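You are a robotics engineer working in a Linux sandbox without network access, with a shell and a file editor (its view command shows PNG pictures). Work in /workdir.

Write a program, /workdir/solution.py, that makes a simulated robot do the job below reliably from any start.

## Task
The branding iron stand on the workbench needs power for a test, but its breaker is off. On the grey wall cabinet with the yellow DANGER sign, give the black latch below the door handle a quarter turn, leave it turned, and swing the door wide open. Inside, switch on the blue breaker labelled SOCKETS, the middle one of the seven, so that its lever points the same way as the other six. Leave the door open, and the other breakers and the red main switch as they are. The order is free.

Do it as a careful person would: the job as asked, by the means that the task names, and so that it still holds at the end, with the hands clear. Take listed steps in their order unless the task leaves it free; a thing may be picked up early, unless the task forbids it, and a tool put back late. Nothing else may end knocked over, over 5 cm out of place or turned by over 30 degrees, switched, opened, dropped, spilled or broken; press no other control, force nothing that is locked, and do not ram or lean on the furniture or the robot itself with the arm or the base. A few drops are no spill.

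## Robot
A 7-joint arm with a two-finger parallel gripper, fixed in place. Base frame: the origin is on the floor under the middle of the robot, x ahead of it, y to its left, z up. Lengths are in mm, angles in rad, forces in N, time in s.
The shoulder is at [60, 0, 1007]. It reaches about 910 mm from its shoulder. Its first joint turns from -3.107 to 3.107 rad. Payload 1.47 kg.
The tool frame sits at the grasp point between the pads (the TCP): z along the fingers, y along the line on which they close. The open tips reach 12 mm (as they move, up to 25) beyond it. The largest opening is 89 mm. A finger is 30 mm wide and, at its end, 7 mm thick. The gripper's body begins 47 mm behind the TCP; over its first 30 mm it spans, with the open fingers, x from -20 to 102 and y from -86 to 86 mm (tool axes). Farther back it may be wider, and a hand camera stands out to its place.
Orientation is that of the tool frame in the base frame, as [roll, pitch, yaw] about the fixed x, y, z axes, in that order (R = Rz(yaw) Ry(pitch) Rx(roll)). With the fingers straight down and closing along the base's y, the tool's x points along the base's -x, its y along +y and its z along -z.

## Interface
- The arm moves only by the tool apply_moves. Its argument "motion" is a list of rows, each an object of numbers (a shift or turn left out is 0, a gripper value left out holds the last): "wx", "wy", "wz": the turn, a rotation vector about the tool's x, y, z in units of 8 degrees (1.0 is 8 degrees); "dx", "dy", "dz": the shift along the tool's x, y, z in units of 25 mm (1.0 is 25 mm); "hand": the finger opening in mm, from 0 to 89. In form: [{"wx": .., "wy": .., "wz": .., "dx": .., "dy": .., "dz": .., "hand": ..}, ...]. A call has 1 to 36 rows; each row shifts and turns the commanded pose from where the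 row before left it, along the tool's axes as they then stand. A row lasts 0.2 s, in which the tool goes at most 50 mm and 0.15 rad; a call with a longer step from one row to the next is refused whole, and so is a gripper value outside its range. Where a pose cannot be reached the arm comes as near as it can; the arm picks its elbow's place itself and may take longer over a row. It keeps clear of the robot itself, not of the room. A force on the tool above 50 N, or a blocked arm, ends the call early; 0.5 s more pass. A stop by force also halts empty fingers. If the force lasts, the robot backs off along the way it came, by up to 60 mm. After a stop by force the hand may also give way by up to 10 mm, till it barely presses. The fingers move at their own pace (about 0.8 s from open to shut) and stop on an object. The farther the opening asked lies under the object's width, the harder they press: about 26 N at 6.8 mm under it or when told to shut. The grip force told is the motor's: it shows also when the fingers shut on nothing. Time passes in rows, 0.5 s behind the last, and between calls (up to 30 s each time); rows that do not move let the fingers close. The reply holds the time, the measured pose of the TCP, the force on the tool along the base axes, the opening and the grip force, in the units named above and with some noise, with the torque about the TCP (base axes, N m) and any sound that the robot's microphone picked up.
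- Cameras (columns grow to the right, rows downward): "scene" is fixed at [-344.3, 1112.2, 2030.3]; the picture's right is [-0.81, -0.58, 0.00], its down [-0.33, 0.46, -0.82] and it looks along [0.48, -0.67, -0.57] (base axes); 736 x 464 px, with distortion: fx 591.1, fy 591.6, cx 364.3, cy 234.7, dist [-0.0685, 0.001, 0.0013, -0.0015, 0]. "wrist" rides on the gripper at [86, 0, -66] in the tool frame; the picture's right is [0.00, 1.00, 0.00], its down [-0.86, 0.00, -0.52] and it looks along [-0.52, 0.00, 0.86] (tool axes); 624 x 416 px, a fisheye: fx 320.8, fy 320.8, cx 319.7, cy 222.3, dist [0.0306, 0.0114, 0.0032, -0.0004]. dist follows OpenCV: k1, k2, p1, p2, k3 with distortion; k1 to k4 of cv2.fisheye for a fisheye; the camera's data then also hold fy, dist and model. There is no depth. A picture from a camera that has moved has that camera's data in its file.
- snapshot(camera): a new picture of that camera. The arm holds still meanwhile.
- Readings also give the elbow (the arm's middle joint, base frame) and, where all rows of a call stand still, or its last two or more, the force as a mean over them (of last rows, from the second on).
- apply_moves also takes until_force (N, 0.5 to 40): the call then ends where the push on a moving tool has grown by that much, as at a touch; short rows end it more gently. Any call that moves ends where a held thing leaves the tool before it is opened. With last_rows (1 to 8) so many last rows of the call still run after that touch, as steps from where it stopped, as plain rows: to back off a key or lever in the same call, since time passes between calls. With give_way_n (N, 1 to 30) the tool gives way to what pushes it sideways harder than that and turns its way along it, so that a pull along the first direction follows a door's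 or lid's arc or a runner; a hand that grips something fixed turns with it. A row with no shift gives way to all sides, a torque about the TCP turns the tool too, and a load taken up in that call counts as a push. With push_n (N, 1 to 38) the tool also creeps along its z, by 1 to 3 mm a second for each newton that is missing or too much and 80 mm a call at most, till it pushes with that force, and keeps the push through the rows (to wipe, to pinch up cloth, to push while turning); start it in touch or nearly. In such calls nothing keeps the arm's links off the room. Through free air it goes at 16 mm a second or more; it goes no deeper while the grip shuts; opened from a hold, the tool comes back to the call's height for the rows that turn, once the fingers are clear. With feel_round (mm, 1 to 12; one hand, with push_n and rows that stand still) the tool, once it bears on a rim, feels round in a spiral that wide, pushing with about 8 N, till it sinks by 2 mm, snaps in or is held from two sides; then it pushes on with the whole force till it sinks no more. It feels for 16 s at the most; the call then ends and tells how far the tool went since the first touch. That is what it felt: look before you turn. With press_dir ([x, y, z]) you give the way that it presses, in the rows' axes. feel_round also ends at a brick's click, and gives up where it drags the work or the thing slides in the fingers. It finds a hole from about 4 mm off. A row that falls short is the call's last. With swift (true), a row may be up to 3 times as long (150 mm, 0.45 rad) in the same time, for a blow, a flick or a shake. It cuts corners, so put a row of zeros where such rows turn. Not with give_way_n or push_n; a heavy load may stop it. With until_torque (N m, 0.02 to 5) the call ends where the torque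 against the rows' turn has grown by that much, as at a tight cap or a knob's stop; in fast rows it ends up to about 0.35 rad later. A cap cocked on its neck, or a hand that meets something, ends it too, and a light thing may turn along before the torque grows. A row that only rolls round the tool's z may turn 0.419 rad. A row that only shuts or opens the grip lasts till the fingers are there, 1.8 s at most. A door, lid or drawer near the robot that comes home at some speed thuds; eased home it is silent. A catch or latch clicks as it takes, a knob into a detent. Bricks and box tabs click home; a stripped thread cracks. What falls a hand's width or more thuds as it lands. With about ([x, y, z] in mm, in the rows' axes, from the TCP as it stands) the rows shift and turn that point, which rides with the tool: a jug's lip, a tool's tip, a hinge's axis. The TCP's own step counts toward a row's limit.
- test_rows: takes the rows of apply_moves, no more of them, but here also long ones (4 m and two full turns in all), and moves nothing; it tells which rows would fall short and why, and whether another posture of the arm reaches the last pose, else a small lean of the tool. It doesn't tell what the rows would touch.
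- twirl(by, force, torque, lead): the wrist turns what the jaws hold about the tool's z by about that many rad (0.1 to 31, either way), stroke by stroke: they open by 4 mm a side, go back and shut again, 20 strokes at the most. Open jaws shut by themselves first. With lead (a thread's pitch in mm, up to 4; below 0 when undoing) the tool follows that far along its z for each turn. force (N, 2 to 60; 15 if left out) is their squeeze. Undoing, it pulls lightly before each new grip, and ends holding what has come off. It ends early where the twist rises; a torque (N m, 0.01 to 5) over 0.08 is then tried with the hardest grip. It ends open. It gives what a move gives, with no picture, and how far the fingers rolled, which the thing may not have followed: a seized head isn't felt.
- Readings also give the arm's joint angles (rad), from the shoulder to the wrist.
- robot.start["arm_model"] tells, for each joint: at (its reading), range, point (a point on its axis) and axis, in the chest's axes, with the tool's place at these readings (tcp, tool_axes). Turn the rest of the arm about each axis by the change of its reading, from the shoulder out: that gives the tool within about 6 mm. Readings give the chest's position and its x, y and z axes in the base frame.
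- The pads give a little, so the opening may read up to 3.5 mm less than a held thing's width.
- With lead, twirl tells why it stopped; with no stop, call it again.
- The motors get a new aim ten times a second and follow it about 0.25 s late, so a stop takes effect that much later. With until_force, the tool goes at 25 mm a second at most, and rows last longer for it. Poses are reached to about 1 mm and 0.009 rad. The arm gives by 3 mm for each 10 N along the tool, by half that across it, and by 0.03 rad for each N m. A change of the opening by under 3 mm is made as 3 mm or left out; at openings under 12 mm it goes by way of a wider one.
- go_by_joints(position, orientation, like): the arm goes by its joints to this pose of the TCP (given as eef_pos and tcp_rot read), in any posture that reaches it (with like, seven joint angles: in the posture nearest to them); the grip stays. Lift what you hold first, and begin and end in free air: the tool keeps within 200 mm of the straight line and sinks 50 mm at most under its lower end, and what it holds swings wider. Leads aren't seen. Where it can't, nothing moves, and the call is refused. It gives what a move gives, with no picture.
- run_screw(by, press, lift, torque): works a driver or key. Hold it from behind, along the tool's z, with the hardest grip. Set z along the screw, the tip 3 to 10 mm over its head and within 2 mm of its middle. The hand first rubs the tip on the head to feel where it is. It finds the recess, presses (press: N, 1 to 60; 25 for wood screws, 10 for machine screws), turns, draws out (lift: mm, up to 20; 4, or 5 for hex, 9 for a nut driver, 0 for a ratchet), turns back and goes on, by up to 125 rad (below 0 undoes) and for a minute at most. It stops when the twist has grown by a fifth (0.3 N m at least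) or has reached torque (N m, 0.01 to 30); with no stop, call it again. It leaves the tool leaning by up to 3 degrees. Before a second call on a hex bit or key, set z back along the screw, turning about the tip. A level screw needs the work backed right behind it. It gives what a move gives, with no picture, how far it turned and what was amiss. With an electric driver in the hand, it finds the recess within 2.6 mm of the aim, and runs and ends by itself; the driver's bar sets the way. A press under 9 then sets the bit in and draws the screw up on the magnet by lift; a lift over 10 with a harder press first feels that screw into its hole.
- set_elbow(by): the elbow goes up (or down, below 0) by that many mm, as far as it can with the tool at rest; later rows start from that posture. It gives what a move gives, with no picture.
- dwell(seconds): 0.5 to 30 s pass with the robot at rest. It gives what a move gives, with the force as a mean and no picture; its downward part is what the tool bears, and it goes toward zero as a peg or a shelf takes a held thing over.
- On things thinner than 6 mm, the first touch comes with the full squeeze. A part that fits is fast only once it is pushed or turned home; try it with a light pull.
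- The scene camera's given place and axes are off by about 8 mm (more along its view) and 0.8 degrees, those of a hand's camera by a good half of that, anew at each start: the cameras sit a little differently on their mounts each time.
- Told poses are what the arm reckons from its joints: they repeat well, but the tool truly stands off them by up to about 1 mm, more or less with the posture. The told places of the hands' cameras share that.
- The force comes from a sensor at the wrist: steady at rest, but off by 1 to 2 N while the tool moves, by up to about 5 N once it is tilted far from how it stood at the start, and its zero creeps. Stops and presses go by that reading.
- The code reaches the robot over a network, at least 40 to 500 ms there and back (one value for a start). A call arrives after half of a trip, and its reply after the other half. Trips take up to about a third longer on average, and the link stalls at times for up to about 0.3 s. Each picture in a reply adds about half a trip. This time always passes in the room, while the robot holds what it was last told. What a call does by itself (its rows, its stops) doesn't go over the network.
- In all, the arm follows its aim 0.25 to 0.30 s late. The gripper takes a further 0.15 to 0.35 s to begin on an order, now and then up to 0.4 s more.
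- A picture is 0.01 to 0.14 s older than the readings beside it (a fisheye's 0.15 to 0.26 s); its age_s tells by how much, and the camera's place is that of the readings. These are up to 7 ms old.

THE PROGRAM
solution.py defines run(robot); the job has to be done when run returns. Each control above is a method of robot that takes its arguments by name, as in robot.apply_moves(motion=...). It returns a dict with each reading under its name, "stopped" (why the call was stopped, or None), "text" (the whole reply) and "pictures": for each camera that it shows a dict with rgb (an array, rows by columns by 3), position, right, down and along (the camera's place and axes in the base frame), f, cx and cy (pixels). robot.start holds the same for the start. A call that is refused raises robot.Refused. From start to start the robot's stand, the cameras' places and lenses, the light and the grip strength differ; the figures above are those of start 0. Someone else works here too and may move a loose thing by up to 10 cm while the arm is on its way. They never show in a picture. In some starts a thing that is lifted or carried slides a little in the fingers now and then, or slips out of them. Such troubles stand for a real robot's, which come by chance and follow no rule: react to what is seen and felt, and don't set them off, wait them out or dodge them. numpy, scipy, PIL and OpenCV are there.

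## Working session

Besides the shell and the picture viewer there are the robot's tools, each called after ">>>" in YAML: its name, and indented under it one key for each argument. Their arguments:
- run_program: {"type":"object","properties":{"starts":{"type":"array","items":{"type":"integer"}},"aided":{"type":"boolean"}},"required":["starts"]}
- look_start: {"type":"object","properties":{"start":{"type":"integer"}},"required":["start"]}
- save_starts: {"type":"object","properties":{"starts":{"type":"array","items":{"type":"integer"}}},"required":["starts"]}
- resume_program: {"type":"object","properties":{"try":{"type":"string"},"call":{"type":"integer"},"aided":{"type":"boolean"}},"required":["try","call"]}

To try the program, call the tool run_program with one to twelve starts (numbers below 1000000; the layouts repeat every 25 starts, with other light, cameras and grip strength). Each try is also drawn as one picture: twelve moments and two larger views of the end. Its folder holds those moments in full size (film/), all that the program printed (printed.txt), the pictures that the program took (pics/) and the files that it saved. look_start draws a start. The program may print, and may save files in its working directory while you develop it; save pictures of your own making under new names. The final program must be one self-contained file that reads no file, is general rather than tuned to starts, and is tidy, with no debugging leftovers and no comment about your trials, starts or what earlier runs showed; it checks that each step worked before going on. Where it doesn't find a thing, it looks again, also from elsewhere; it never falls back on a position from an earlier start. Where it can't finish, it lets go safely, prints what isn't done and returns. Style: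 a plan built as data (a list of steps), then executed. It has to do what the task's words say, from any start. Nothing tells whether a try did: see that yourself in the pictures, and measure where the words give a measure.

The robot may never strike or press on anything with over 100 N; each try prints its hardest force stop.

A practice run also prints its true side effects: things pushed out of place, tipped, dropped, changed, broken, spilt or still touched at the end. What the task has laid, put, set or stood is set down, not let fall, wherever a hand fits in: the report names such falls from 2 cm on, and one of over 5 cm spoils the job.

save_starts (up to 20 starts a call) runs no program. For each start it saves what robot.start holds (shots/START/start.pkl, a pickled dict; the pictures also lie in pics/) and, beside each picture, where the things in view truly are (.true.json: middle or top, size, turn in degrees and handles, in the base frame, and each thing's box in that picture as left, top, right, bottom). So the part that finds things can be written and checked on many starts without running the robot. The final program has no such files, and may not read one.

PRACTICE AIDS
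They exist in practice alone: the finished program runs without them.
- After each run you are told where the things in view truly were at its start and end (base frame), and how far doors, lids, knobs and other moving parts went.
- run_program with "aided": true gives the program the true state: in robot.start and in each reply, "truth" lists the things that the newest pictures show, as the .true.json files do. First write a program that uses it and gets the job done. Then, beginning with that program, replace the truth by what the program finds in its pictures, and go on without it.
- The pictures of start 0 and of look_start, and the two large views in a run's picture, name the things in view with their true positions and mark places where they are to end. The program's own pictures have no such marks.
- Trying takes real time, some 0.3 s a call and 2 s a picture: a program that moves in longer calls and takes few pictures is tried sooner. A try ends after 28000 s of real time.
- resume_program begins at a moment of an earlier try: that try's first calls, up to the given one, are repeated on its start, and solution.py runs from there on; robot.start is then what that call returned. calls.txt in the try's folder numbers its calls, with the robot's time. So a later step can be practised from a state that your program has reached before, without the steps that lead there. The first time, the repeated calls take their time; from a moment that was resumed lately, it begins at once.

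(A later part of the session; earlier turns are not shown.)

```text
truly, parts that move: distribution board door latch turns from 0 (shut) to 90 (open) degrees: -0 at the start, -0 to 90 on the way, 90 at the end; distribution board door turns from 0 (shut) to 110 (open) degrees: 0 at the start, 0 to 110 on the way, 110 at the end; distribution board main switch turns from 0 (shut) to 90 (open) degrees: 90 at the start, 90 to 90 on the way, 90 at the end; sockets breaker turns from -30 (shut) to 30 (open) degrees: -30 at the start, -30 to 30 on the way, 30 at the end; machines breaker turns from -30 (shut) to 30 (open) degrees: 30 at the start, 30 to 30 on the way, 30 at the end; air breaker turns from -30 (shut) to 30 (open) degrees: 30 at the start, 30 to 30 on the way, 30 at the end; lights breaker turns from -30 (shut) to 30 (open) degrees: 30 at the start, 30 to 30 on the way, 30 at the end; crane breaker turns from -30 (shut) to 30 (open) degrees: 30 at the start, 30 to 30 on the way, 30 at the end
6 0.26 0.08] roll 0.1 F [-4.1, -1.6, -12.3] T [0.02, 0.02, -0.15] w 0.0 18.3 q [ 0.98  0.12 -0.09  1.97  0.9  -0.85 -0.74]  []
   rise -5.2 push 12.2 [ -4.1  -1.6 -12.3]
  . 197.5 n 1 [570.9, 344.4, 1272.3] z [0.96 0.26 0.09] roll 0.2 F [-2.9, 0.4, -7.2] T [-0.05, 0.16, -0.11] w 0.0 18.7 q [ 0.98  0.12 -0.09  1.96  0.9  -0.84 -0.76]  []
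   rise 2.4 push 7.1 [-2.9  0.4 -7.2]
  . 198.3 n 1 [571.0, 344.4, 1274.6] z [0.96 0.26 0.09] roll 0.3 F [-3.8, 0.0, -2.2] T [-0.01, 0.16, -0.13] w 0.0 16.7 q [ 0.98  0.12 -0.09  1.95  0.91 -0.83 -0.77]  []
   rise 4.7 push 2.1 [-3.8  0.  -2.2]
  . 199.9 n 1 [572.4, 344.4, 1277.6] z [0.96 0.26 0.09] roll 0.2 F [0.1, 0.6, 0.2] T [0.03, 0.06, -0.16] w 0.0 18.3 q [ 0.98  0.12 -0.09  1.94  0.91 -0.83 -0.78]  ['heard: click']
   rise 7.7 push -0.3 [0.1 0.6 0.2]
  . 201.5 n 1 [572.3, 343.5, 1282.0] z [0.96 0.26 0.09] roll 0.2 F [-0.3, 0.4, 0.1] T [0.03, 0.06, -0.17] w 0.0 18.3 q [ 0.98  0.11 -0.09  1.93  0.92 -0.82 -0.79]  []
   rise 12.1 push -0.2 [-0.3  0.4  0.1]
  . 202.2 n 1 [573.2, 343.4, 1282.6] z [0.96 0.26 0.09] roll 0.2 F [-0.9, -0.5, -5.2] T [0.02, 0.16, -0.18] w 0.0 18.4 q [ 0.98  0.11 -0.09  1.92  0.94 -0.82 -0.8 ]  []
   rise 12.7 push 5.1 [-0.9 -0.5 -5.2]
  . 203.0 n 1 [573.2, 343.4, 1283.0] z [0.96 0.26 0.08] roll 0.2 F [-1.7, -1.3, -11.7] T [0.01, 0.3, -0.2] w 0.0 19.1 q [ 0.98  0.11 -0.09  1.92  0.95 -0.81 -0.82]  []
   rise 13.1 push 11.6 [ -1.7  -1.3 -11.7]
  . 203.8 n 1 [572.5, 343.3, 1283.5] z [0.96 0.26 0.07] roll 0.3 F [-1.4, -1.6, -16.8] T [-0.01, 0.43, -0.19] w 0.0 19.1 q [ 0.98  0.11 -0.08  1.91  0.97 -0.8  -0.84]  []
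   rise 13.6 push 16.7 [ -1.4  -1.6 -16.8]
  . 205.4 n 1 [572.8, 344.3, 1270.3] z [0.96 0.26 0.09] roll 0.2 F [-0.2, 0.5, 0.1] T [0.03, 0.07, -0.15] w 0.0 18.6 q [ 0.97  0.13 -0.08  1.96  0.89 -0.84 -0.74]  []
  . 207.3 n 3 [515.6, 343.8, 1261.8] z [0.96 0.26 0.08] roll 0.1 F [-0.1, 0.2, 0.1] T [0.02, 0.06, -0.12] w 0.0 19.3 q [ 1.03  0.03 -0.02  2.09  0.99 -0.95 -0.8 ]  []
  . 208.5 n 3 [472.4, 349.3, 1295.7] z [ 1. -0.  0.] roll -0.1 F [-0.3, 0.5, 0.2] T [0.01, 0.06, -0.17] w 0.0 18.7 q [ 1.13  0.18  0.07  1.65  1.46 -1.22 -1.29]  []
  . snap [('rd door latch', 90.0), ('on board door', 110.0), ('ckets breaker', 30.0)]
== draw the hand clear
  . 211.3 n 5 [381.1, 350.1, 1341.3] z [ 1.  0. -0.] roll -0.1 F [0.0, 0.4, -0.3] T [0.03, -0.01, -0.14] w 0.0 19.1 q [ 1.24  0.11  0.18  1.57  1.54 -1.41 -1.46]  []
  . snap [('rd door latch', 90.0), ('on board door', 110.0), ('ckets breaker', 30.0)]

start 5: the program ran to its end; ended at 251 s after 128 calls; force stops 0; side effects: none; picture: runs/015_start5/film.png
truly, at the start (base frame, mm): distribution board door latch middle [546.0, 98.0, 1150.0], turned to -0.0 degrees (shut 0.0, open 90.0); distribution board door middle [580.0, 349.0, 1300.0], turned to 0.0 degrees (shut 0.0, open 110.0); distribution board main switch middle [617.0, -10.0, 1305.0], turned to 90.0 degrees (shut 0.0, open 90.0)
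truly, at the end (base frame, mm): distribution board door middle [305.0, 719.0, 1300.0], turned to 110.0 degrees (shut 0.0, open 110.0); sockets breaker middle [648.0, 350.0, 1303.0], turned to 30.0 degrees (shut -30.0, open 30.0); lights breaker middle [648.0, 280.0, 1303.0], turned to 30.0 degrees (shut -30.0, open 30.0); machines breaker middle [648.0, 420.0, 1303.0], turned to 30.0 degrees (shut -30.0, open 30.0); door breaker middle [648.0, 210.0, 1303.0], turned to 30.0 degrees (shut -30.0, open 30.0); air breaker middle [648.0, 490.0, 1303.0], turned to 30.0 degrees (shut -30.0, open 30.0); heat breaker middle [648.0, 140.0, 1303.0], turned to 30.0 degrees (shut -30.0, open 30.0); crane breaker middle [648.0, 560.0, 1303.0], turned to 30.0 degrees (shut -30.0, open 30.0); distribution board main switch middle [617.0, -10.0, 1305.0], turned to 90.0 degrees (shut 0.0, open 90.0)
truly, parts that move: distribution board door latch turns from 0 (shut) to 90 (open) degrees: -0 at the start, -0 to 90 on the way, 90 at the end; distribution board door turns from 0 (shut) to 110 (open) degrees: 0 at the start, 0 to 110 on the way, 110 at the end; distribution board main switch turns from 0 (shut) to 90 (open) degrees: 90 at the start, 90 to 90 on the way, 90 at the end; sockets breaker turns from -30 (shut) to 30 (open) degrees: -30 at the start, -30 to 30 on the way, 30 at the end; machines breaker turns from -30 (shut) to 30 (open) degrees: 30 at the start, 30 to 30 on the way, 30 at the end; air breaker turns from -30 (shut) to 30 (open) degrees: 30 at the start, 30 to 30 on the way, 30 at the end; lights breaker turns from -30 (shut) to 30 (open) degrees: 30 at the start, 30 to 30 on the way, 30 at the end; crane breaker turns from -30 (shut) to 30 (open) degrees: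 30 at the start, 30 to 30 on the way, 30 at the end
7.0] z [0.96 0.26 0.08] roll 0.1 F [-3.3, -0.9, -8.2] T [0.03, 0.05, 0.01] w 0.0 20.3 q [ 1.03  0.23 -0.26  1.84  0.82 -0.74 -0.65]  []
   rise -2.9 push 8.2 [-3.3 -0.9 -8.2]
  . 232.8 n 1 [622.8, 345.3, 1272.7] z [0.96 0.26 0.09] roll 0.2 F [-1.9, 1.0, -4.5] T [-0.02, 0.07, 0.05] w 0.0 20.3 q [ 1.03  0.23 -0.26  1.82  0.83 -0.73 -0.67]  []
   rise 2.8 push 4.5 [-1.9  1.  -4.5]
  . 233.9 n 1 [622.8, 344.9, 1273.7] z [0.96 0.26 0.08] roll 0.2 F [-1.7, -0.1, -0.7] T [0.0, 0.14, 0.04] w 0.0 22.2 q [ 1.03  0.23 -0.26  1.82  0.84 -0.73 -0.68]  []
   rise 3.8 push 0.7 [-1.7 -0.1 -0.7]
  . 235.1 n 1 [624.0, 343.4, 1281.0] z [0.96 0.26 0.09] roll -0.0 F [-0.2, 0.0, -0.2] T [0.05, 0.0, 0.01] w 0.0 20.4 q [ 1.03  0.23 -0.26  1.8   0.85 -0.72 -0.69]  ['heard: click']
   rise 11.1 push 0.2 [-0.2  0.  -0.2]
  . 236.2 n 1 [622.6, 344.7, 1282.4] z [0.96 0.26 0.09] roll 0.1 F [0.0, 0.0, -0.2] T [0.06, -0.01, 0.02] w 0.0 20.3 q [ 1.04  0.23 -0.26  1.8   0.86 -0.71 -0.7 ]  []
   rise 12.5 push 0.2 [ 0.   0.  -0.2]
  . 237.3 n 1 [622.9, 344.6, 1282.9] z [0.96 0.26 0.08] roll 0.1 F [-0.2, -0.9, -4.2] T [0.05, 0.08, 0.01] w 0.0 20.5 q [ 1.04  0.23 -0.26  1.79  0.87 -0.71 -0.72]  []
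   rise 13.0 push 4.2 [-0.2 -0.9 -4.2]
  . 238.4 n 1 [623.0, 344.6, 1283.6] z [0.96 0.26 0.08] roll 0.0 F [-1.7, -1.4, -11.7] T [0.01, 0.28, 0.01] w 0.0 19.9 q [ 1.04  0.22 -0.26  1.8   0.87 -0.7  -0.72]  []
   rise 13.7 push 11.7 [ -1.7  -1.4 -11.7]
  . 239.5 n 1 [622.9, 344.6, 1283.8] z [0.96 0.27 0.07] roll 0.1 F [-2.3, -2.4, -16.2] T [0.03, 0.32, -0.05] w 0.0 20.1 q [ 1.04  0.22 -0.26  1.79  0.89 -0.69 -0.74]  []
   rise 13.9 push 16.2 [ -2.3  -2.4 -16.2]
  . 241.3 n 1 [624.1, 344.5, 1270.1] z [0.96 0.26 0.09] roll -0.2 F [0.1, 0.0, 0.0] T [0.05, 0.02, 0.02] w 0.0 20.4 q [ 1.02  0.23 -0.25  1.83  0.81 -0.73 -0.64]  []
  . 243.6 n 3 [564.8, 344.9, 1261.0] z [0.96 0.26 0.09] roll -0.2 F [0.2, -0.2, -0.1] T [0.05, 0.0, 0.04] w 0.0 20.7 q [ 1.09  0.12 -0.2   1.99  0.9  -0.86 -0.72]  []
  . 245.1 n 3 [522.4, 350.0, 1296.4] z [1. 0. 0.] roll 0.2 F [0.0, 0.2, 0.0] T [0.04, 0.01, -0.02] w 0.0 21.0 q [ 1.29  0.26 -0.23  1.55  1.5  -1.07 -1.31]  []
  . snap [('rd door latch', 90.0), ('on board door', 110.0), ('ckets breaker', 30.0)]
== draw the hand clear
  . 248.8 n 5 [431.2, 349.9, 1340.8] z [ 1.   -0.01 -0.  ] roll -0.1 F [0.1, 0.2, -0.1] T [0.05, 0.0, 0.0] w 0.0 20.7 q [ 1.4   0.15 -0.13  1.51  1.56 -1.28 -1.47]  []
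  . snap [('rd door latch', 90.0), ('on board door', 110.0), ('ckets breaker', 30.0)]

start 6: the program ran to its end; ended at 196 s after 97 calls; force stops 0; side effects: none; picture: runs/015_start6/film.png
truly, at the start (base frame, mm): distribution board door latch middle [596.0, 98.0, 1150.0], turned to -0.0 degrees (shut 0.0, open 90.0); distribution board door middle [630.0, 349.0, 1300.0], turned to 0.0 degrees (shut 0.0, open 110.0); distribution board main switch middle [667.0, -10.0, 1305.0], turned to 90.0 degrees (shut 0.0, open 90.0)
truly, at the end (base frame, mm): distribution board door middle [355.0, 719.0, 1300.0], turned to 110.0 degrees (shut 0.0, open 110.0); sockets breaker middle [698.0, 350.0, 1287.0], turned to -30.0 degrees (shut -30.0, open 30.0); machines breaker middle [698.0, 420.0, 1303.0], turned to 30.0 degrees (shut -30.0, open 30.0); air breaker middle [698.0, 490.0, 1303.0], turned to 30.0 degrees (shut -30.0, open 30.0); crane breaker middle [698.0, 560.0, 1303.0], turned to 30.0 degrees (shut -30.0, open 30.0); lights breaker middle [698.0, 280.0, 1303.0], turned to 30.0 degrees (shut -30.0, open 30.0); door breaker middle [698.0, 210.0, 1303.0], turned to 30.0 degrees (shut -30.0, open 30.0); heat breaker middle [698.0, 140.0, 1303.0], turned to 30.0 degrees (shut -30.0, open 30.0)
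truly, parts that move: distribution board door latch turns from 0 (shut) to 90 (open) degrees: -0 at the start, -0 to 90 on the way, 90 at the end; distribution board door turns from 0 (shut) to 110 (open) degrees: 0 at the start, 0 to 110 on the way, 110 at the end; distribution board main switch turns from 0 (shut) to 90 (open) degrees: 90 at the start, 90 to 90 on the way, 90 at the end; sockets breaker turns from -30 (shut) to 30 (open) degrees: -30 at the start, -30 to -30 on the way, -30 at the end; machines breaker turns from -30 (shut) to 30 (open) degrees: 30 at the start, 30 to 30 on the way, 30 at the end; air breaker turns from -30 (shut) to 30 (open) degrees: 30 at the start, 30 to 30 on the way, 30 at the end; crane breaker turns from -30 (shut) to 30 (open) degrees: 30 at the start, 30 to 30 on the way, 30 at the end; lights breaker turns from -30 (shut) to 30 (open) degrees: 30 at the start, 30 to 30 on the way, 30 at the end
 26.4 q [ 0.38 -0.88 -0.06  2.45  0.39  0.36 -0.46]  []
  . 118.5 n 7 [419.4, 140.6, 1302.0] z [ 0.83  0.47 -0.31] roll -0.1 F [2.1, 1.1, 1.1] T [0.69, 0.29, -0.04] w 11.6 26.3 q [ 0.37 -0.96 -0.02  2.48  0.39  0.4  -0.42]  []
  . 120.6 n 7 [394.3, 151.8, 1301.9] z [ 0.82  0.48 -0.31] roll -0.2 F [-0.4, -2.6, 0.3] T [0.62, 0.24, -0.08] w 11.6 25.6 q [ 0.35 -1.03  0.03  2.51  0.39  0.43 -0.37]  []
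  . 122.0 n 3 [385.8, 156.0, 1302.2] z [ 0.82  0.49 -0.31] roll -0.0 F [2.2, 0.9, 0.4] T [0.64, 0.3, 0.06] w 12.0 26.3 q [ 0.35 -1.06  0.04  2.52  0.39  0.45 -0.37]  []
  . 123.5 n 1 [384.9, 155.3, 1302.4] z [ 0.82  0.48 -0.32] roll 1.4 F [0.7, 0.0, 0.2] T [-0.04, 0.14, 0.05] w 30.4 0.0 q [ 0.35 -1.06  0.05  2.52  0.37  0.46 -0.37]  []
  . 125.7 n 2 [354.5, 137.1, 1313.9] z [ 0.82  0.48 -0.32] roll 1.4 F [0.8, -0.1, 0.0] T [-0.02, 0.14, 0.06] w 30.4 0.1 q [ 0.32 -1.17  0.03  2.51  0.35  0.58 -0.36]  []
== swing the door wide open
  . 129.8 n 4 [330.4, 57.3, 1300.2] z [ 0.67  0.67 -0.31] roll -0.3 F [0.7, -0.3, 0.2] T [-0.03, 0.16, 0.09] w 30.4 0.0 q [ 0.5  -1.32 -0.34  2.49  0.31  0.84 -0.64]  []
  . 131.3 n 1 [330.4, 57.4, 1300.1] z [ 0.67  0.67 -0.31] roll -0.3 F [0.8, -0.2, 0.1] T [-0.02, 0.15, 0.09] w 0.0 18.8 q [ 0.5  -1.32 -0.34  2.49  0.31  0.84 -0.64]  []
  . 143.1 n 14 [495.0, 142.9, 1340.1] z [-0.17  0.95 -0.26] roll 0.0 F [0.7, -0.2, 0.4] T [-0.04, 0.13, 0.06] w 0.0 18.3 q [ 1.89 -0.91 -1.18  1.45  0.31  1.41 -1.13]  []
  . 167.7 n 28 [208.7, 590.5, 1338.3] z [-0.24  0.94 -0.26] roll 0.1 F [0.5, -0.6, -0.1] T [0.05, 0.14, 0.0] w 0.0 18.7 q [ 1.98 -0.15 -0.72  1.7   1.    0.59 -1.18]  []
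  . 175.6 n 36 [216.9, 638.8, 1339.7] z [-0.25  0.93 -0.26] roll -0.1 F [0.2, -0.3, 0.0] T [0.03, 0.13, -0.01] w 0.0 19.3 q [ 1.92  0.09 -0.78  1.49  1.23  0.74 -1.25]  []
  . 183.6 n 36 [225.4, 691.3, 1337.9] z [-0.26  0.93 -0.26] roll -0.2 F [0.3, -0.5, 0.0] T [0.03, 0.13, 0.0] w 0.0 19.0 q [ 1.8   0.35 -0.82  1.24  1.4   0.87 -1.22]  []
  . 189.7 n 36 [233.8, 727.5, 1337.0] z [-0.26  0.93 -0.26] roll -0.2 F [0.7, -1.2, -0.4] T [0.06, 0.16, 0.04] w 0.0 18.6 q [ 1.65  0.52 -0.77  1.    1.47  0.93 -1.15] stopped in row 27: the force on the tool changed b []
   drag 0.5099019513592785 True 109.8093297049998
  . 191.6 n 6 [225.4, 577.4, 1339.0] z [-0.17  0.95 -0.26] roll -0.2 F [0.4, 0.0, 0.0] T [-0.01, 0.14, 0.02] w 0.0 18.7 q [ 1.96 -0.21 -0.68  1.76  0.93  0.5  -1.12]  []
== find the seven breakers
Could not find the seven breakers: the arm did not get into its posture

start 7: the program ran to its end; ended at 231 s after 128 calls; force stops 0; side effects: none; picture: runs/015_start7/film.png
truly, at the start (base frame, mm): distribution board door latch middle [496.0, 98.0, 1150.0], turned to -0.0 degrees (shut 0.0, open 90.0); distribution board door middle [530.0, 349.0, 1300.0], turned to 0.0 degrees (shut 0.0, open 110.0); distribution board main switch middle [567.0, -10.0, 1305.0], turned to 90.0 degrees (shut 0.0, open 90.0)
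truly, at the end (base frame, mm): distribution board door middle [255.0, 719.0, 1300.0], turned to 110.0 degrees (shut 0.0, open 110.0); sockets breaker middle [598.0, 350.0, 1303.0], turned to 30.0 degrees (shut -30.0, open 30.0); lights breaker middle [598.0, 280.0, 1303.0], turned to 30.0 degrees (shut -30.0, open 30.0); machines breaker middle [598.0, 420.0, 1303.0], turned to 30.0 degrees (shut -30.0, open 30.0); door breaker middle [598.0, 210.0, 1303.0], turned to 30.0 degrees (shut -30.0, open 30.0); air breaker middle [598.0, 490.0, 1303.0], turned to 30.0 degrees (shut -30.0, open 30.0); heat breaker middle [598.0, 140.0, 1303.0], turned to 30.0 degrees (shut -30.0, open 30.0); crane breaker middle [598.0, 560.0, 1303.0], turned to 30.0 degrees (shut -30.0, open 30.0); distribution board main switch middle [567.0, -10.0, 1305.0], turned to 90.0 degrees (shut 0.0, open 90.0)
truly, parts that move: distribution board door latch turns from 0 (shut) to 90 (open) degrees: -0 at the start, -0 to 90 on the way, 90 at the end; distribution board door turns from 0 (shut) to 110 (open) degrees: 0 at the start, 0 to 110 on the way, 110 at the end; distribution board main switch turns from 0 (shut) to 90 (open) degrees: 90 at the start, 90 to 90 on the way, 90 at the end; sockets breaker turns from -30 (shut) to 30 (open) degrees: -30 at the start, -30 to 30 on the way, 30 at the end; machines breaker turns from -30 (shut) to 30 (open) degrees: 30 at the start, 30 to 30 on the way, 30 at the end; air breaker turns from -30 (shut) to 30 (open) degrees: 30 at the start, 30 to 30 on the way, 30 at the end; lights breaker turns from -30 (shut) to 30 (open) degrees: 30 at the start, 30 to 30 on the way, 30 at the end; crane breaker turns from -30 (shut) to 30 (open) degrees: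 30 at the start, 30 to 30 on the way, 30 at the end
.4, 1272.3] z [0.96 0.26 0.09] roll 0.3 F [-1.7, 0.9, -2.8] T [-0.11, 0.19, -0.05] w 0.0 20.6 q [ 0.84  0.12  0.06  1.95  0.9  -0.85 -0.78]  []
   rise 2.4 push 4.2 [-1.7  0.9 -2.8]
  . 214.8 n 1 [572.9, 344.0, 1272.9] z [0.96 0.26 0.08] roll 0.4 F [-1.4, 0.4, -3.9] T [-0.09, 0.25, -0.15] w 0.0 20.4 q [ 0.84  0.12  0.06  1.94  0.91 -0.84 -0.79]  []
   rise 3.0 push 5.3 [-1.4  0.4 -3.9]
  . 215.7 n 1 [571.9, 344.0, 1277.2] z [0.96 0.26 0.08] roll 0.3 F [-1.8, 0.4, -3.7] T [-0.08, 0.28, -0.09] w 0.0 20.0 q [ 0.84  0.12  0.06  1.93  0.92 -0.84 -0.8 ]  []
   rise 7.3 push 5.1 [-1.8  0.4 -3.7]
  . 217.5 n 1 [573.0, 343.8, 1277.8] z [0.96 0.26 0.09] roll 0.4 F [0.1, 0.3, 1.4] T [-0.08, 0.2, -0.02] w 0.0 20.6 q [ 0.84  0.12  0.06  1.93  0.92 -0.84 -0.8 ]  ['heard: click']
   rise 7.9 push 0.0 [0.1 0.3 1.4]
  . 218.4 n 1 [573.0, 343.9, 1281.3] z [0.96 0.26 0.09] roll 0.3 F [0.1, 0.5, 1.3] T [-0.08, 0.19, -0.05] w 0.0 19.9 q [ 0.84  0.12  0.06  1.92  0.93 -0.83 -0.81]  []
   rise 11.4 push 0.1 [0.1 0.5 1.3]
  . 219.3 n 1 [573.5, 344.1, 1282.9] z [0.96 0.26 0.09] roll 0.4 F [0.3, 0.1, -1.3] T [-0.07, 0.22, -0.05] w 0.0 20.5 q [ 0.84  0.11  0.06  1.92  0.94 -0.83 -0.83]  []
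   rise 13.0 push 2.7 [ 0.3  0.1 -1.3]
  . 220.2 n 1 [573.3, 343.9, 1283.3] z [0.96 0.26 0.08] roll 0.3 F [-1.0, -0.7, -7.1] T [-0.08, 0.38, -0.08] w 0.0 20.3 q [ 0.84  0.11  0.06  1.91  0.95 -0.82 -0.84]  []
   rise 13.4 push 8.5 [-1.  -0.7 -7.1]
  . 221.2 n 1 [573.2, 343.8, 1283.6] z [0.96 0.26 0.07] roll 0.5 F [-2.1, -1.9, -13.4] T [-0.09, 0.46, -0.08] w 0.0 21.0 q [ 0.84  0.11  0.07  1.9   0.97 -0.81 -0.86]  []
   rise 13.7 push 14.8 [ -2.1  -1.9 -13.4]
  . 222.9 n 1 [573.1, 344.6, 1269.6] z [0.96 0.26 0.09] roll 0.3 F [0.1, 0.8, 1.4] T [-0.07, 0.21, -0.09] w 0.0 20.6 q [ 0.83  0.13  0.07  1.95  0.9  -0.85 -0.77]  []
  . 225.0 n 3 [515.6, 343.8, 1261.0] z [0.96 0.25 0.09] roll -0.1 F [-0.2, 0.7, 1.1] T [-0.07, 0.18, -0.1] w 0.0 20.1 q [ 0.89  0.03  0.13  2.08  0.99 -0.96 -0.8 ]  []
  . 226.5 n 3 [472.1, 350.6, 1296.9] z [ 1. -0. -0.] roll -0.0 F [0.4, -0.1, 0.6] T [-0.02, 0.11, 0.02] w 0.0 20.2 q [ 1.01  0.18  0.22  1.64  1.44 -1.24 -1.31]  []
  . snap [('rd door latch', 90.0), ('on board door', 110.0), ('ckets breaker', 30.0)]
== draw the hand clear
  . 229.4 n 4 [381.4, 348.5, 1340.1] z [1. 0. 0.] roll 0.0 F [0.3, 0.4, 1.3] T [-0.03, 0.21, -0.05] w 0.0 20.0 q [ 1.11  0.1   0.31  1.59  1.52 -1.42 -1.45]  []
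  . snap [('rd door latch', 90.0), ('on board door', 110.0), ('ckets breaker', 30.0)]

start 8: the program ran to its end; ended at 248 s after 131 calls; force stops 0; side effects: none; picture: runs/015_start8/film.png
truly, at the start (base frame, mm): distribution board door latch middle [546.0, 98.0, 1150.0], turned to -0.0 degrees (shut 0.0, open 90.0); distribution board door middle [580.0, 349.0, 1300.0], turned to 0.0 degrees (shut 0.0, open 110.0)
truly, at the end (base frame, mm): distribution board door middle [305.0, 719.0, 1300.0], turned to 110.0 degrees (shut 0.0, open 110.0); sockets breaker middle [648.0, 350.0, 1303.0], turned to 30.0 degrees (shut -30.0, open 30.0); lights breaker middle [648.0, 280.0, 1303.0], turned to 30.0 degrees (shut -30.0, open 30.0); machines breaker middle [648.0, 420.0, 1303.0], turned to 30.0 degrees (shut -30.0, open 30.0); door breaker middle [648.0, 210.0, 1303.0], turned to 30.0 degrees (shut -30.0, open 30.0); air breaker middle [648.0, 490.0, 1303.0], turned to 30.0 degrees (shut -30.0, open 30.0); heat breaker middle [648.0, 140.0, 1303.0], turned to 30.0 degrees (shut -30.0, open 30.0); crane breaker middle [648.0, 560.0, 1303.0], turned to 30.0 degrees (shut -30.0, open 30.0); distribution board main switch middle [617.0, -10.0, 1305.0], turned to 90.0 degrees (shut 0.0, open 90.0)
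truly, parts that move: distribution board door latch turns from 0 (shut) to 90 (open) degrees: -0 at the start, -0 to 90 on the way, 90 at the end; distribution board door turns from 0 (shut) to 110 (open) degrees: 0 at the start, 0 to 110 on the way, 110 at the end; distribution board main switch turns from 0 (shut) to 90 (open) degrees: 90 at the start, 90 to 90 on the way, 90 at the end; crane breaker turns from -30 (shut) to 30 (open) degrees: 30 at the start, 30 to 30 on the way, 30 at the end; sockets breaker turns from -30 (shut) to 30 (open) degrees: -30 at the start, -30 to 30 on the way, 30 at the end; machines breaker turns from -30 (shut) to 30 (open) degrees: 30 at the start, 30 to 30 on the way, 30 at the end; air breaker turns from -30 (shut) to 30 (open) degrees: 30 at the start, 30 to 30 on the way, 30 at the end; lights breaker turns from -30 (shut) to 30 (open) degrees: 30 at the start, 30 to 30 on the way, 30 at the end
l 0.2 F [-3.9, -4.1, -9.5] T [-0.21, 0.39, -0.01] w 0.0 22.4 q [ 0.91  0.23 -0.12  1.84  0.85 -0.75 -0.7 ]  []
   rise -8.5 push 11.8 [-3.9 -4.1 -9.5]
  . 230.9 n 1 [622.4, 344.3, 1261.7] z [0.96 0.26 0.06] roll 0.3 F [-6.9, -5.5, -13.1] T [-0.21, 0.39, -0.02] w 0.0 22.0 q [ 0.92  0.22 -0.12  1.83  0.86 -0.74 -0.71]  []
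   rise -8.2 push 15.4 [ -6.9  -5.5 -13.1]
  . 232.0 n 1 [622.0, 344.2, 1262.2] z [0.96 0.26 0.06] roll 0.3 F [-7.6, -5.9, -14.9] T [-0.22, 0.43, -0.01] w 0.0 21.5 q [ 0.92  0.22 -0.12  1.83  0.86 -0.74 -0.72]  []
   rise -7.7 push 17.2 [ -7.6  -5.9 -14.9]
  . 233.0 n 1 [620.9, 345.6, 1275.9] z [0.96 0.26 0.08] roll 0.0 F [-5.5, -1.7, -8.9] T [-0.21, 0.38, 0.02] w 0.0 22.2 q [ 0.92  0.22 -0.12  1.8   0.87 -0.73 -0.74]  []
   rise 6.0 push 11.2 [-5.5 -1.7 -8.9]
  . 234.1 n 1 [621.5, 345.7, 1284.2] z [0.96 0.26 0.08] roll -0.1 F [-3.2, 0.0, -3.8] T [-0.18, 0.26, 0.04] w 0.0 21.2 q [ 0.92  0.22 -0.12  1.79  0.88 -0.73 -0.75]  ['heard: click']
   rise 14.3 push 6.1 [-3.2  0.  -3.8]
  . 235.1 n 1 [621.4, 345.6, 1284.3] z [0.96 0.26 0.08] roll -0.0 F [-4.3, -0.7, -6.8] T [-0.17, 0.28, 0.02] w 0.0 20.6 q [ 0.92  0.22 -0.12  1.78  0.89 -0.72 -0.76]  []
   rise 14.4 push 9.1 [-4.3 -0.7 -6.8]
  . 236.1 n 1 [621.3, 345.6, 1284.5] z [0.96 0.26 0.07] roll 0.0 F [-5.7, -1.9, -10.0] T [-0.17, 0.36, 0.02] w 0.0 21.0 q [ 0.93  0.22 -0.13  1.78  0.9  -0.71 -0.78]  []
   rise 14.6 push 12.3 [ -5.7  -1.9 -10. ]
  . 237.2 n 1 [621.3, 345.6, 1284.7] z [0.96 0.26 0.07] roll 0.1 F [-6.8, -2.6, -13.6] T [-0.16, 0.4, -0.01] w 0.0 20.5 q [ 0.93  0.22 -0.13  1.77  0.92 -0.71 -0.79]  []
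   rise 14.8 push 15.9 [ -6.8  -2.6 -13.6]
  . 239.0 n 1 [623.1, 344.1, 1272.2] z [0.96 0.26 0.09] roll -0.0 F [0.0, -0.1, 2.0] T [-0.17, 0.2, 0.04] w 0.0 20.5 q [ 0.91  0.23 -0.12  1.82  0.84 -0.75 -0.7 ]  []
  . 241.3 n 3 [566.2, 343.2, 1260.8] z [0.96 0.26 0.09] roll -0.0 F [0.1, 0.3, 2.0] T [-0.16, 0.19, -0.04] w 0.0 20.8 q [ 0.97  0.12 -0.07  1.99  0.89 -0.87 -0.73]  []
  . 242.9 n 3 [521.9, 350.5, 1297.3] z [1. 0. 0.] roll -0.0 F [0.0, 0.3, 2.0] T [-0.08, 0.21, -0.03] w 0.0 20.7 q [ 1.1   0.25  0.    1.54  1.46 -1.11 -1.33]  []
  . snap [('rd door latch', 90.0), ('on board door', 110.0), ('ckets breaker', 30.0)]
== draw the hand clear
  . 246.3 n 4 [431.6, 349.8, 1339.3] z [ 1.  0. -0.] roll 0.0 F [0.2, -0.1, 2.0] T [-0.09, 0.22, 0.03] w 0.0 20.9 q [ 1.2   0.15  0.09  1.53  1.53 -1.3  -1.46]  []
  . snap [('rd door latch', 90.0), ('on board door', 110.0), ('ckets breaker', 30.0)]

start 9: the program ran to its end; ended at 184 s after 97 calls; force stops 0; side effects: none; picture: runs/015_start9/film.png
truly, at the start (base frame, mm): distribution board door latch middle [596.0, 98.0, 1150.0], turned to -0.0 degrees (shut 0.0, open 90.0); distribution board door middle [630.0, 349.0, 1300.0], turned to 0.0 degrees (shut 0.0, open 110.0); distribution board main switch middle [667.0, -10.0, 1305.0], turned to 90.0 degrees (shut 0.0, open 90.0)
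truly, at the end (base frame, mm): distribution board door middle [355.0, 719.0, 1300.0], turned to 110.0 degrees (shut 0.0, open 110.0); sockets breaker middle [698.0, 350.0, 1287.0], turned to -30.0 degrees (shut -30.0, open 30.0); machines breaker middle [698.0, 420.0, 1303.0], turned to 30.0 degrees (shut -30.0, open 30.0); air breaker middle [698.0, 490.0, 1303.0], turned to 30.0 degrees (shut -30.0, open 30.0); lights breaker middle [698.0, 280.0, 1303.0], turned to 30.0 degrees (shut -30.0, open 30.0); crane breaker middle [698.0, 560.0, 1303.0], turned to 30.0 degrees (shut -30.0, open 30.0); door breaker middle [698.0, 210.0, 1303.0], turned to 30.0 degrees (shut -30.0, open 30.0); heat breaker middle [698.0, 140.0, 1303.0], turned to 30.0 degrees (shut -30.0, open 30.0)
truly, parts that move: distribution board door latch turns from 0 (shut) to 90 (open) degrees: -0 at the start, -0 to 90 on the way, 90 at the end; distribution board door turns from 0 (shut) to 110 (open) degrees: 0 at the start, 0 to 110 on the way, 110 at the end; distribution board main switch turns from 0 (shut) to 90 (open) degrees: 90 at the start, 90 to 90 on the way, 90 at the end; sockets breaker turns from -30 (shut) to 30 (open) degrees: -30 at the start, -30 to -30 on the way, -30 at the end; machines breaker turns from -30 (shut) to 30 (open) degrees: 30 at the start, 30 to 30 on the way, 30 at the end; air breaker turns from -30 (shut) to 30 (open) degrees: 30 at the start, 30 to 30 on the way, 30 at the end; lights breaker turns from -30 (shut) to 30 (open) degrees: 30 at the start, 30 to 30 on the way, 30 at the end; crane breaker turns from -30 (shut) to 30 (open) degrees: 30 at the start, 30 to 30 on the way, 30 at the end
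7.7 q [ 0.39 -0.88 -0.06  2.45  0.38  0.35 -0.45]  []
  . 108.7 n 7 [419.9, 141.0, 1301.7] z [ 0.83  0.47 -0.31] roll -0.1 F [0.5, -2.5, 0.4] T [0.86, 0.15, -0.01] w 12.0 27.7 q [ 0.37 -0.96 -0.01  2.48  0.38  0.39 -0.41]  []
  . 110.8 n 7 [395.4, 151.7, 1301.7] z [ 0.82  0.48 -0.31] roll -0.0 F [2.5, 2.1, 0.1] T [0.92, 0.12, -0.07] w 12.0 28.8 q [ 0.36 -1.03  0.02  2.51  0.38  0.43 -0.38]  []
  . 112.0 n 3 [385.4, 156.5, 1301.6] z [ 0.82  0.48 -0.3 ] roll -0.0 F [0.5, -2.5, 1.4] T [0.94, 0.12, -0.02] w 12.0 27.4 q [ 0.35 -1.06  0.05  2.52  0.38  0.44 -0.35]  []
  . 113.2 n 1 [386.2, 157.6, 1300.8] z [ 0.82  0.48 -0.32] roll 1.5 F [0.5, -0.4, 0.0] T [0.02, 0.04, 0.09] w 30.4 0.0 q [ 0.35 -1.05  0.05  2.52  0.37  0.45 -0.37]  []
  . 115.3 n 2 [354.9, 138.4, 1312.7] z [ 0.82  0.48 -0.32] roll 1.5 F [0.7, -0.9, 0.3] T [0.03, 0.08, 0.15] w 30.4 0.1 q [ 0.33 -1.17  0.03  2.51  0.35  0.58 -0.36]  []
== swing the door wide open
  . 119.3 n 4 [331.2, 58.4, 1300.1] z [ 0.67  0.68 -0.31] roll -0.3 F [0.5, -0.4, 0.4] T [-0.01, 0.07, 0.09] w 30.4 0.0 q [ 0.51 -1.32 -0.34  2.48  0.31  0.84 -0.64]  []
  . 120.7 n 1 [331.3, 58.3, 1300.1] z [ 0.67  0.68 -0.31] roll -0.3 F [0.8, -0.7, 0.5] T [-0.01, 0.09, 0.15] w 0.0 19.8 q [ 0.51 -1.32 -0.34  2.48  0.31  0.84 -0.64]  []
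  . 132.4 n 15 [495.1, 141.7, 1340.7] z [-0.16  0.95 -0.26] roll -0.2 F [0.5, 0.0, 1.0] T [-0.16, -0.01, 0.08] w 0.0 20.2 q [ 1.88 -0.91 -1.18  1.45  0.3   1.41 -1.12]  []
  . 156.8 n 29 [208.2, 589.4, 1340.6] z [-0.24  0.94 -0.26] roll 0.0 F [0.5, -0.3, 1.6] T [-0.22, -0.04, 0.06] w 0.0 20.4 q [ 1.99 -0.16 -0.72  1.7   1.    0.59 -1.18]  []
  . 164.6 n 36 [217.3, 640.4, 1340.4] z [-0.26  0.93 -0.26] roll 0.0 F [0.9, 0.3, 1.0] T [-0.14, 0.01, 0.13] w 0.0 20.3 q [ 1.92  0.1  -0.79  1.48  1.23  0.75 -1.24]  []
  . 172.4 n 36 [225.8, 692.9, 1338.7] z [-0.26  0.93 -0.26] roll 0.0 F [0.4, 0.1, 0.6] T [-0.09, 0.01, 0.06] w 0.0 20.8 q [ 1.8   0.36 -0.83  1.22  1.4   0.88 -1.21]  []
  . 178.4 n 36 [234.0, 727.3, 1336.8] z [-0.26  0.93 -0.26] roll -0.4 F [1.0, -1.0, 0.4] T [-0.1, 0.01, 0.13] w 0.0 20.1 q [ 1.65  0.53 -0.78  1.    1.48  0.94 -1.14] stopped in row 27: the force on the tool changed b []
   drag 0.6000000000000001 True 109.78852394143736
  . 180.3 n 6 [226.0, 578.4, 1339.9] z [-0.17  0.95 -0.25] roll 0.3 F [0.8, -0.3, 0.9] T [-0.11, 0.01, 0.11] w 0.0 20.6 q [ 2.03 -0.22 -0.74  1.76  0.9   0.49 -1.12]  []
== find the seven breakers
Could not find the seven breakers: the arm did not get into its posture

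start 10: the program ran to its end; ended at 257 s after 129 calls; force stops 0; side effects: none; picture: runs/015_start10/film.png
truly, at the start (base frame, mm): distribution board door latch middle [496.0, 98.0, 1150.0], turned to -0.0 degrees (shut 0.0, open 90.0); distribution board door middle [530.0, 349.0, 1300.0], turned to 0.0 degrees (shut 0.0, open 110.0); distribution board main switch middle [567.0, -10.0, 1305.0], turned to 90.0 degrees (shut 0.0, open 90.0)
truly, at the end (base frame, mm): distribution board door middle [255.0, 719.0, 1300.0], turned to 110.0 degrees (shut 0.0, open 110.0); sockets breaker middle [598.0, 350.0, 1303.0], turned to 30.0 degrees (shut -30.0, open 30.0); lights breaker middle [598.0, 280.0, 1303.0], turned to 30.0 degrees (shut -30.0, open 30.0); machines breaker middle [598.0, 420.0, 1303.0], turned to 30.0 degrees (shut -30.0, open 30.0); door breaker middle [598.0, 210.0, 1303.0], turned to 30.0 degrees (shut -30.0, open 30.0); air breaker middle [598.0, 490.0, 1303.0], turned to 30.0 degrees (shut -30.0, open 30.0); heat breaker middle [598.0, 140.0, 1303.0], turned to 30.0 degrees (shut -30.0, open 30.0); crane breaker middle [598.0, 560.0, 1303.0], turned to 30.0 degrees (shut -30.0, open 30.0); distribution board main switch middle [567.0, -10.0, 1305.0], turned to 90.0 degrees (shut 0.0, open 90.0)
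truly, parts that move: distribution board door latch turns from 0 (shut) to 90 (open) degrees: -0 at the start, -0 to 90 on the way, 90 at the end; distribution board door turns from 0 (shut) to 110 (open) degrees: 0 at the start, 0 to 110 on the way, 110 at the end; distribution board main switch turns from 0 (shut) to 90 (open) degrees: 90 at the start, 90 to 90 on the way, 90 at the end; sockets breaker turns from -30 (shut) to 30 (open) degrees: -30 at the start, -30 to 30 on the way, 30 at the end; machines breaker turns from -30 (shut) to 30 (open) degrees: 30 at the start, 30 to 30 on the way, 30 at the end; air breaker turns from -30 (shut) to 30 (open) degrees: 30 at the start, 30 to 30 on the way, 30 at the end; lights breaker turns from -30 (shut) to 30 (open) degrees: 30 at the start, 30 to 30 on the way, 30 at the end; crane breaker turns from -30 (shut) to 30 (open) degrees: 30 at the start, 30 to 30 on the way, 30 at the end
] roll 0.4 F [-5.4, -3.9, -11.7] T [-0.05, 0.16, -0.03] w 0.0 21.9 q [ 0.87  0.12  0.03  1.96  0.91 -0.85 -0.77]  []
   rise -7.7 push 11.8 [ -5.4  -3.9 -11.7]
  . 238.6 n 1 [571.1, 344.5, 1262.5] z [0.96 0.26 0.07] roll 0.4 F [-5.8, -4.0, -13.8] T [-0.06, 0.21, -0.07] w 0.0 22.4 q [ 0.87  0.12  0.03  1.96  0.92 -0.85 -0.78]  []
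   rise -7.4 push 13.9 [ -5.8  -4.  -13.8]
  . 239.7 n 1 [569.4, 345.7, 1275.9] z [0.96 0.26 0.09] roll 0.1 F [-4.7, -0.2, -8.3] T [-0.01, 0.06, -0.06] w 0.0 20.5 q [ 0.88  0.12  0.03  1.94  0.93 -0.84 -0.8 ]  []
   rise 6.0 push 8.4 [-4.7 -0.2 -8.3]
  . 240.8 n 1 [569.8, 345.9, 1280.8] z [0.96 0.26 0.09] roll -0.0 F [0.2, 1.2, -3.1] T [-0.04, 0.07, 0.05] w 0.0 20.4 q [ 0.88  0.12  0.03  1.92  0.93 -0.84 -0.81]  []
   rise 10.9 push 3.2 [ 0.2  1.2 -3.1]
  . 241.9 n 1 [572.4, 344.4, 1282.8] z [0.96 0.26 0.09] roll 0.1 F [0.0, 0.2, 0.2] T [-0.01, 0.01, -0.02] w 0.0 20.8 q [ 0.87  0.12  0.03  1.92  0.94 -0.83 -0.82]  ['heard: click']
   rise 12.9 push -0.1 [0.  0.2 0.2]
  . 243.1 n 1 [572.6, 344.3, 1283.2] z [0.96 0.26 0.08] roll 0.1 F [0.0, -0.3, -3.8] T [-0.01, 0.07, -0.03] w 0.0 21.0 q [ 0.88  0.12  0.03  1.91  0.95 -0.82 -0.83]  []
   rise 13.3 push 3.9 [ 0.  -0.3 -3.8]
  . 244.2 n 1 [572.4, 344.3, 1283.6] z [0.96 0.26 0.08] roll 0.1 F [-1.0, -1.2, -11.6] T [-0.03, 0.26, -0.07] w 0.0 20.8 q [ 0.88  0.11  0.03  1.91  0.96 -0.82 -0.84]  []
   rise 13.7 push 11.7 [ -1.   -1.2 -11.6]
  . 245.3 n 1 [572.4, 344.4, 1283.9] z [0.96 0.26 0.07] roll 0.2 F [-1.8, -1.6, -16.5] T [-0.04, 0.36, -0.13] w 0.0 21.0 q [ 0.88  0.11  0.03  1.9   0.98 -0.81 -0.86]  []
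   rise 14.0 push 16.6 [ -1.8  -1.6 -16.5]
  . 247.2 n 1 [573.6, 344.8, 1269.5] z [0.96 0.26 0.09] roll 0.1 F [0.0, 0.4, 0.0] T [0.0, -0.02, -0.05] w 0.0 20.5 q [ 0.87  0.13  0.03  1.95  0.9  -0.85 -0.76]  []
  . 248.7 n 3 [514.1, 343.8, 1260.5] z [0.96 0.26 0.09] roll 0.1 F [0.2, 0.3, 0.1] T [0.0, -0.01, -0.03] w 0.0 20.9 q [ 0.92  0.03  0.09  2.09  0.98 -0.96 -0.79]  []
  . 250.2 n 3 [472.9, 349.9, 1296.7] z [ 1.  0. -0.] roll -0.1 F [0.0, -0.3, 0.0] T [-0.01, -0.01, 0.04] w 0.0 20.7 q [ 1.04  0.18  0.18  1.64  1.46 -1.23 -1.31]  []
  . snap [('rd door latch', 90.0), ('on board door', 110.0), ('ckets breaker', 30.0)]
== draw the hand clear
  . 254.9 n 5 [381.8, 350.6, 1341.8] z [ 1. -0. -0.] roll -0.1 F [0.4, 0.0, 0.0] T [-0.02, -0.01, 0.0] w 0.0 20.6 q [ 1.14  0.12  0.28  1.56  1.53 -1.43 -1.47]  []
  . snap [('rd door latch', 90.0), ('on board door', 110.0), ('ckets breaker', 30.0)]

start 11: the program ran to its end; ended at 194 s after 92 calls; force stops 0; side effects: none; picture: runs/015_start11/film.png
truly, at the start (base frame, mm): distribution board door latch middle [546.0, 98.0, 1150.0], turned to -0.0 degrees (shut 0.0, open 90.0); distribution board door middle [580.0, 349.0, 1300.0], turned to 0.0 degrees (shut 0.0, open 110.0); distribution board main switch middle [617.0, -10.0, 1305.0], turned to 90.0 degrees (shut 0.0, open 90.0)
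truly, at the end (base frame, mm): distribution board door middle [305.0, 719.0, 1300.0], turned to 110.0 degrees (shut 0.0, open 110.0); sockets breaker middle [648.0, 350.0, 1287.0], turned to -30.0 degrees (shut -30.0, open 30.0); machines breaker middle [648.0, 420.0, 1303.0], turned to 30.0 degrees (shut -30.0, open 30.0); air breaker middle [648.0, 490.0, 1303.0], turned to 30.0 degrees (shut -30.0, open 30.0); crane breaker middle [648.0, 560.0, 1303.0], turned to 30.0 degrees (shut -30.0, open 30.0); lights breaker middle [648.0, 280.0, 1303.0], turned to 30.0 degrees (shut -30.0, open 30.0); door breaker middle [648.0, 210.0, 1303.0], turned to 30.0 degrees (shut -30.0, open 30.0); heat breaker middle [648.0, 140.0, 1303.0], turned to 30.0 degrees (shut -30.0, open 30.0)
truly, parts that move: distribution board door latch turns from 0 (shut) to 90 (open) degrees: -0 at the start, -0 to 90 on the way, 90 at the end; distribution board door turns from 0 (shut) to 110 (open) degrees: 0 at the start, 0 to 110 on the way, 110 at the end; distribution board main switch turns from 0 (shut) to 90 (open) degrees: 90 at the start, 90 to 90 on the way, 90 at the end; sockets breaker turns from -30 (shut) to 30 (open) degrees: -30 at the start, -30 to -30 on the way, -30 at the end; machines breaker turns from -30 (shut) to 30 (open) degrees: 30 at the start, 30 to 30 on the way, 30 at the end; air breaker turns from -30 (shut) to 30 (open) degrees: 30 at the start, 30 to 30 on the way, 30 at the end; crane breaker turns from -30 (shut) to 30 (open) degrees: 30 at the start, 30 to 30 on the way, 30 at the end; lights breaker turns from -30 (shut) to 30 (open) degrees: 30 at the start, 30 to 30 on the way, 30 at the end
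] w 11.5 22.1 q [ 0.34 -1.06 -0.01  2.52  0.37  0.45 -0.39]  []
  . 116.3 n 7 [370.0, 140.6, 1301.8] z [ 0.83  0.47 -0.3 ] roll -0.0 F [1.2, -1.1, 0.0] T [0.73, 0.2, 0.01] w 11.8 22.2 q [ 0.33 -1.14  0.04  2.55  0.37  0.5  -0.35]  []
  . 118.5 n 7 [344.3, 152.0, 1301.9] z [ 0.82  0.48 -0.31] roll -0.1 F [2.5, 1.3, -0.1] T [0.77, 0.17, 0.01] w 11.8 21.9 q [ 0.32 -1.21  0.08  2.56  0.37  0.56 -0.3 ]  []
  . 119.8 n 3 [335.5, 156.3, 1301.4] z [ 0.82  0.49 -0.31] roll -0.1 F [1.1, -1.0, 0.2] T [0.67, 0.22, -0.02] w 11.8 21.4 q [ 0.32 -1.23  0.09  2.57  0.37  0.57 -0.29]  []
  . 121.2 n 1 [335.5, 156.8, 1300.9] z [ 0.82  0.48 -0.31] roll 1.1 F [1.3, 0.0, 0.0] T [0.01, 0.06, 0.09] w 29.6 0.0 q [ 0.32 -1.23  0.1   2.57  0.36  0.57 -0.3 ]  []
  . 123.5 n 2 [304.6, 138.2, 1313.0] z [ 0.82  0.48 -0.31] roll 1.1 F [1.5, 0.1, -0.1] T [0.01, 0.04, 0.08] w 29.6 0.1 q [ 0.31 -1.34  0.07  2.54  0.34  0.7  -0.28]  []
== swing the door wide open
  . 127.6 n 4 [281.5, 57.5, 1300.4] z [ 0.67  0.68 -0.31] roll 0.1 F [1.5, 0.4, 0.3] T [-0.04, 0.1, 0.11] w 29.6 0.0 q [ 0.48 -1.47 -0.29  2.51  0.27  0.96 -0.55]  []
  . 129.2 n 1 [281.5, 57.5, 1300.5] z [ 0.67  0.68 -0.31] roll 0.1 F [1.7, 0.3, 0.2] T [-0.02, 0.08, 0.13] w 0.0 18.3 q [ 0.48 -1.47 -0.29  2.51  0.27  0.96 -0.55]  []
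  . 141.1 n 15 [445.9, 140.8, 1339.7] z [-0.16  0.95 -0.26] roll -0.1 F [1.0, 1.3, 1.4] T [-0.24, 0.0, 0.18] w 0.0 18.1 q [ 1.71 -0.98 -1.02  1.66  0.31  1.34 -1.08]  []
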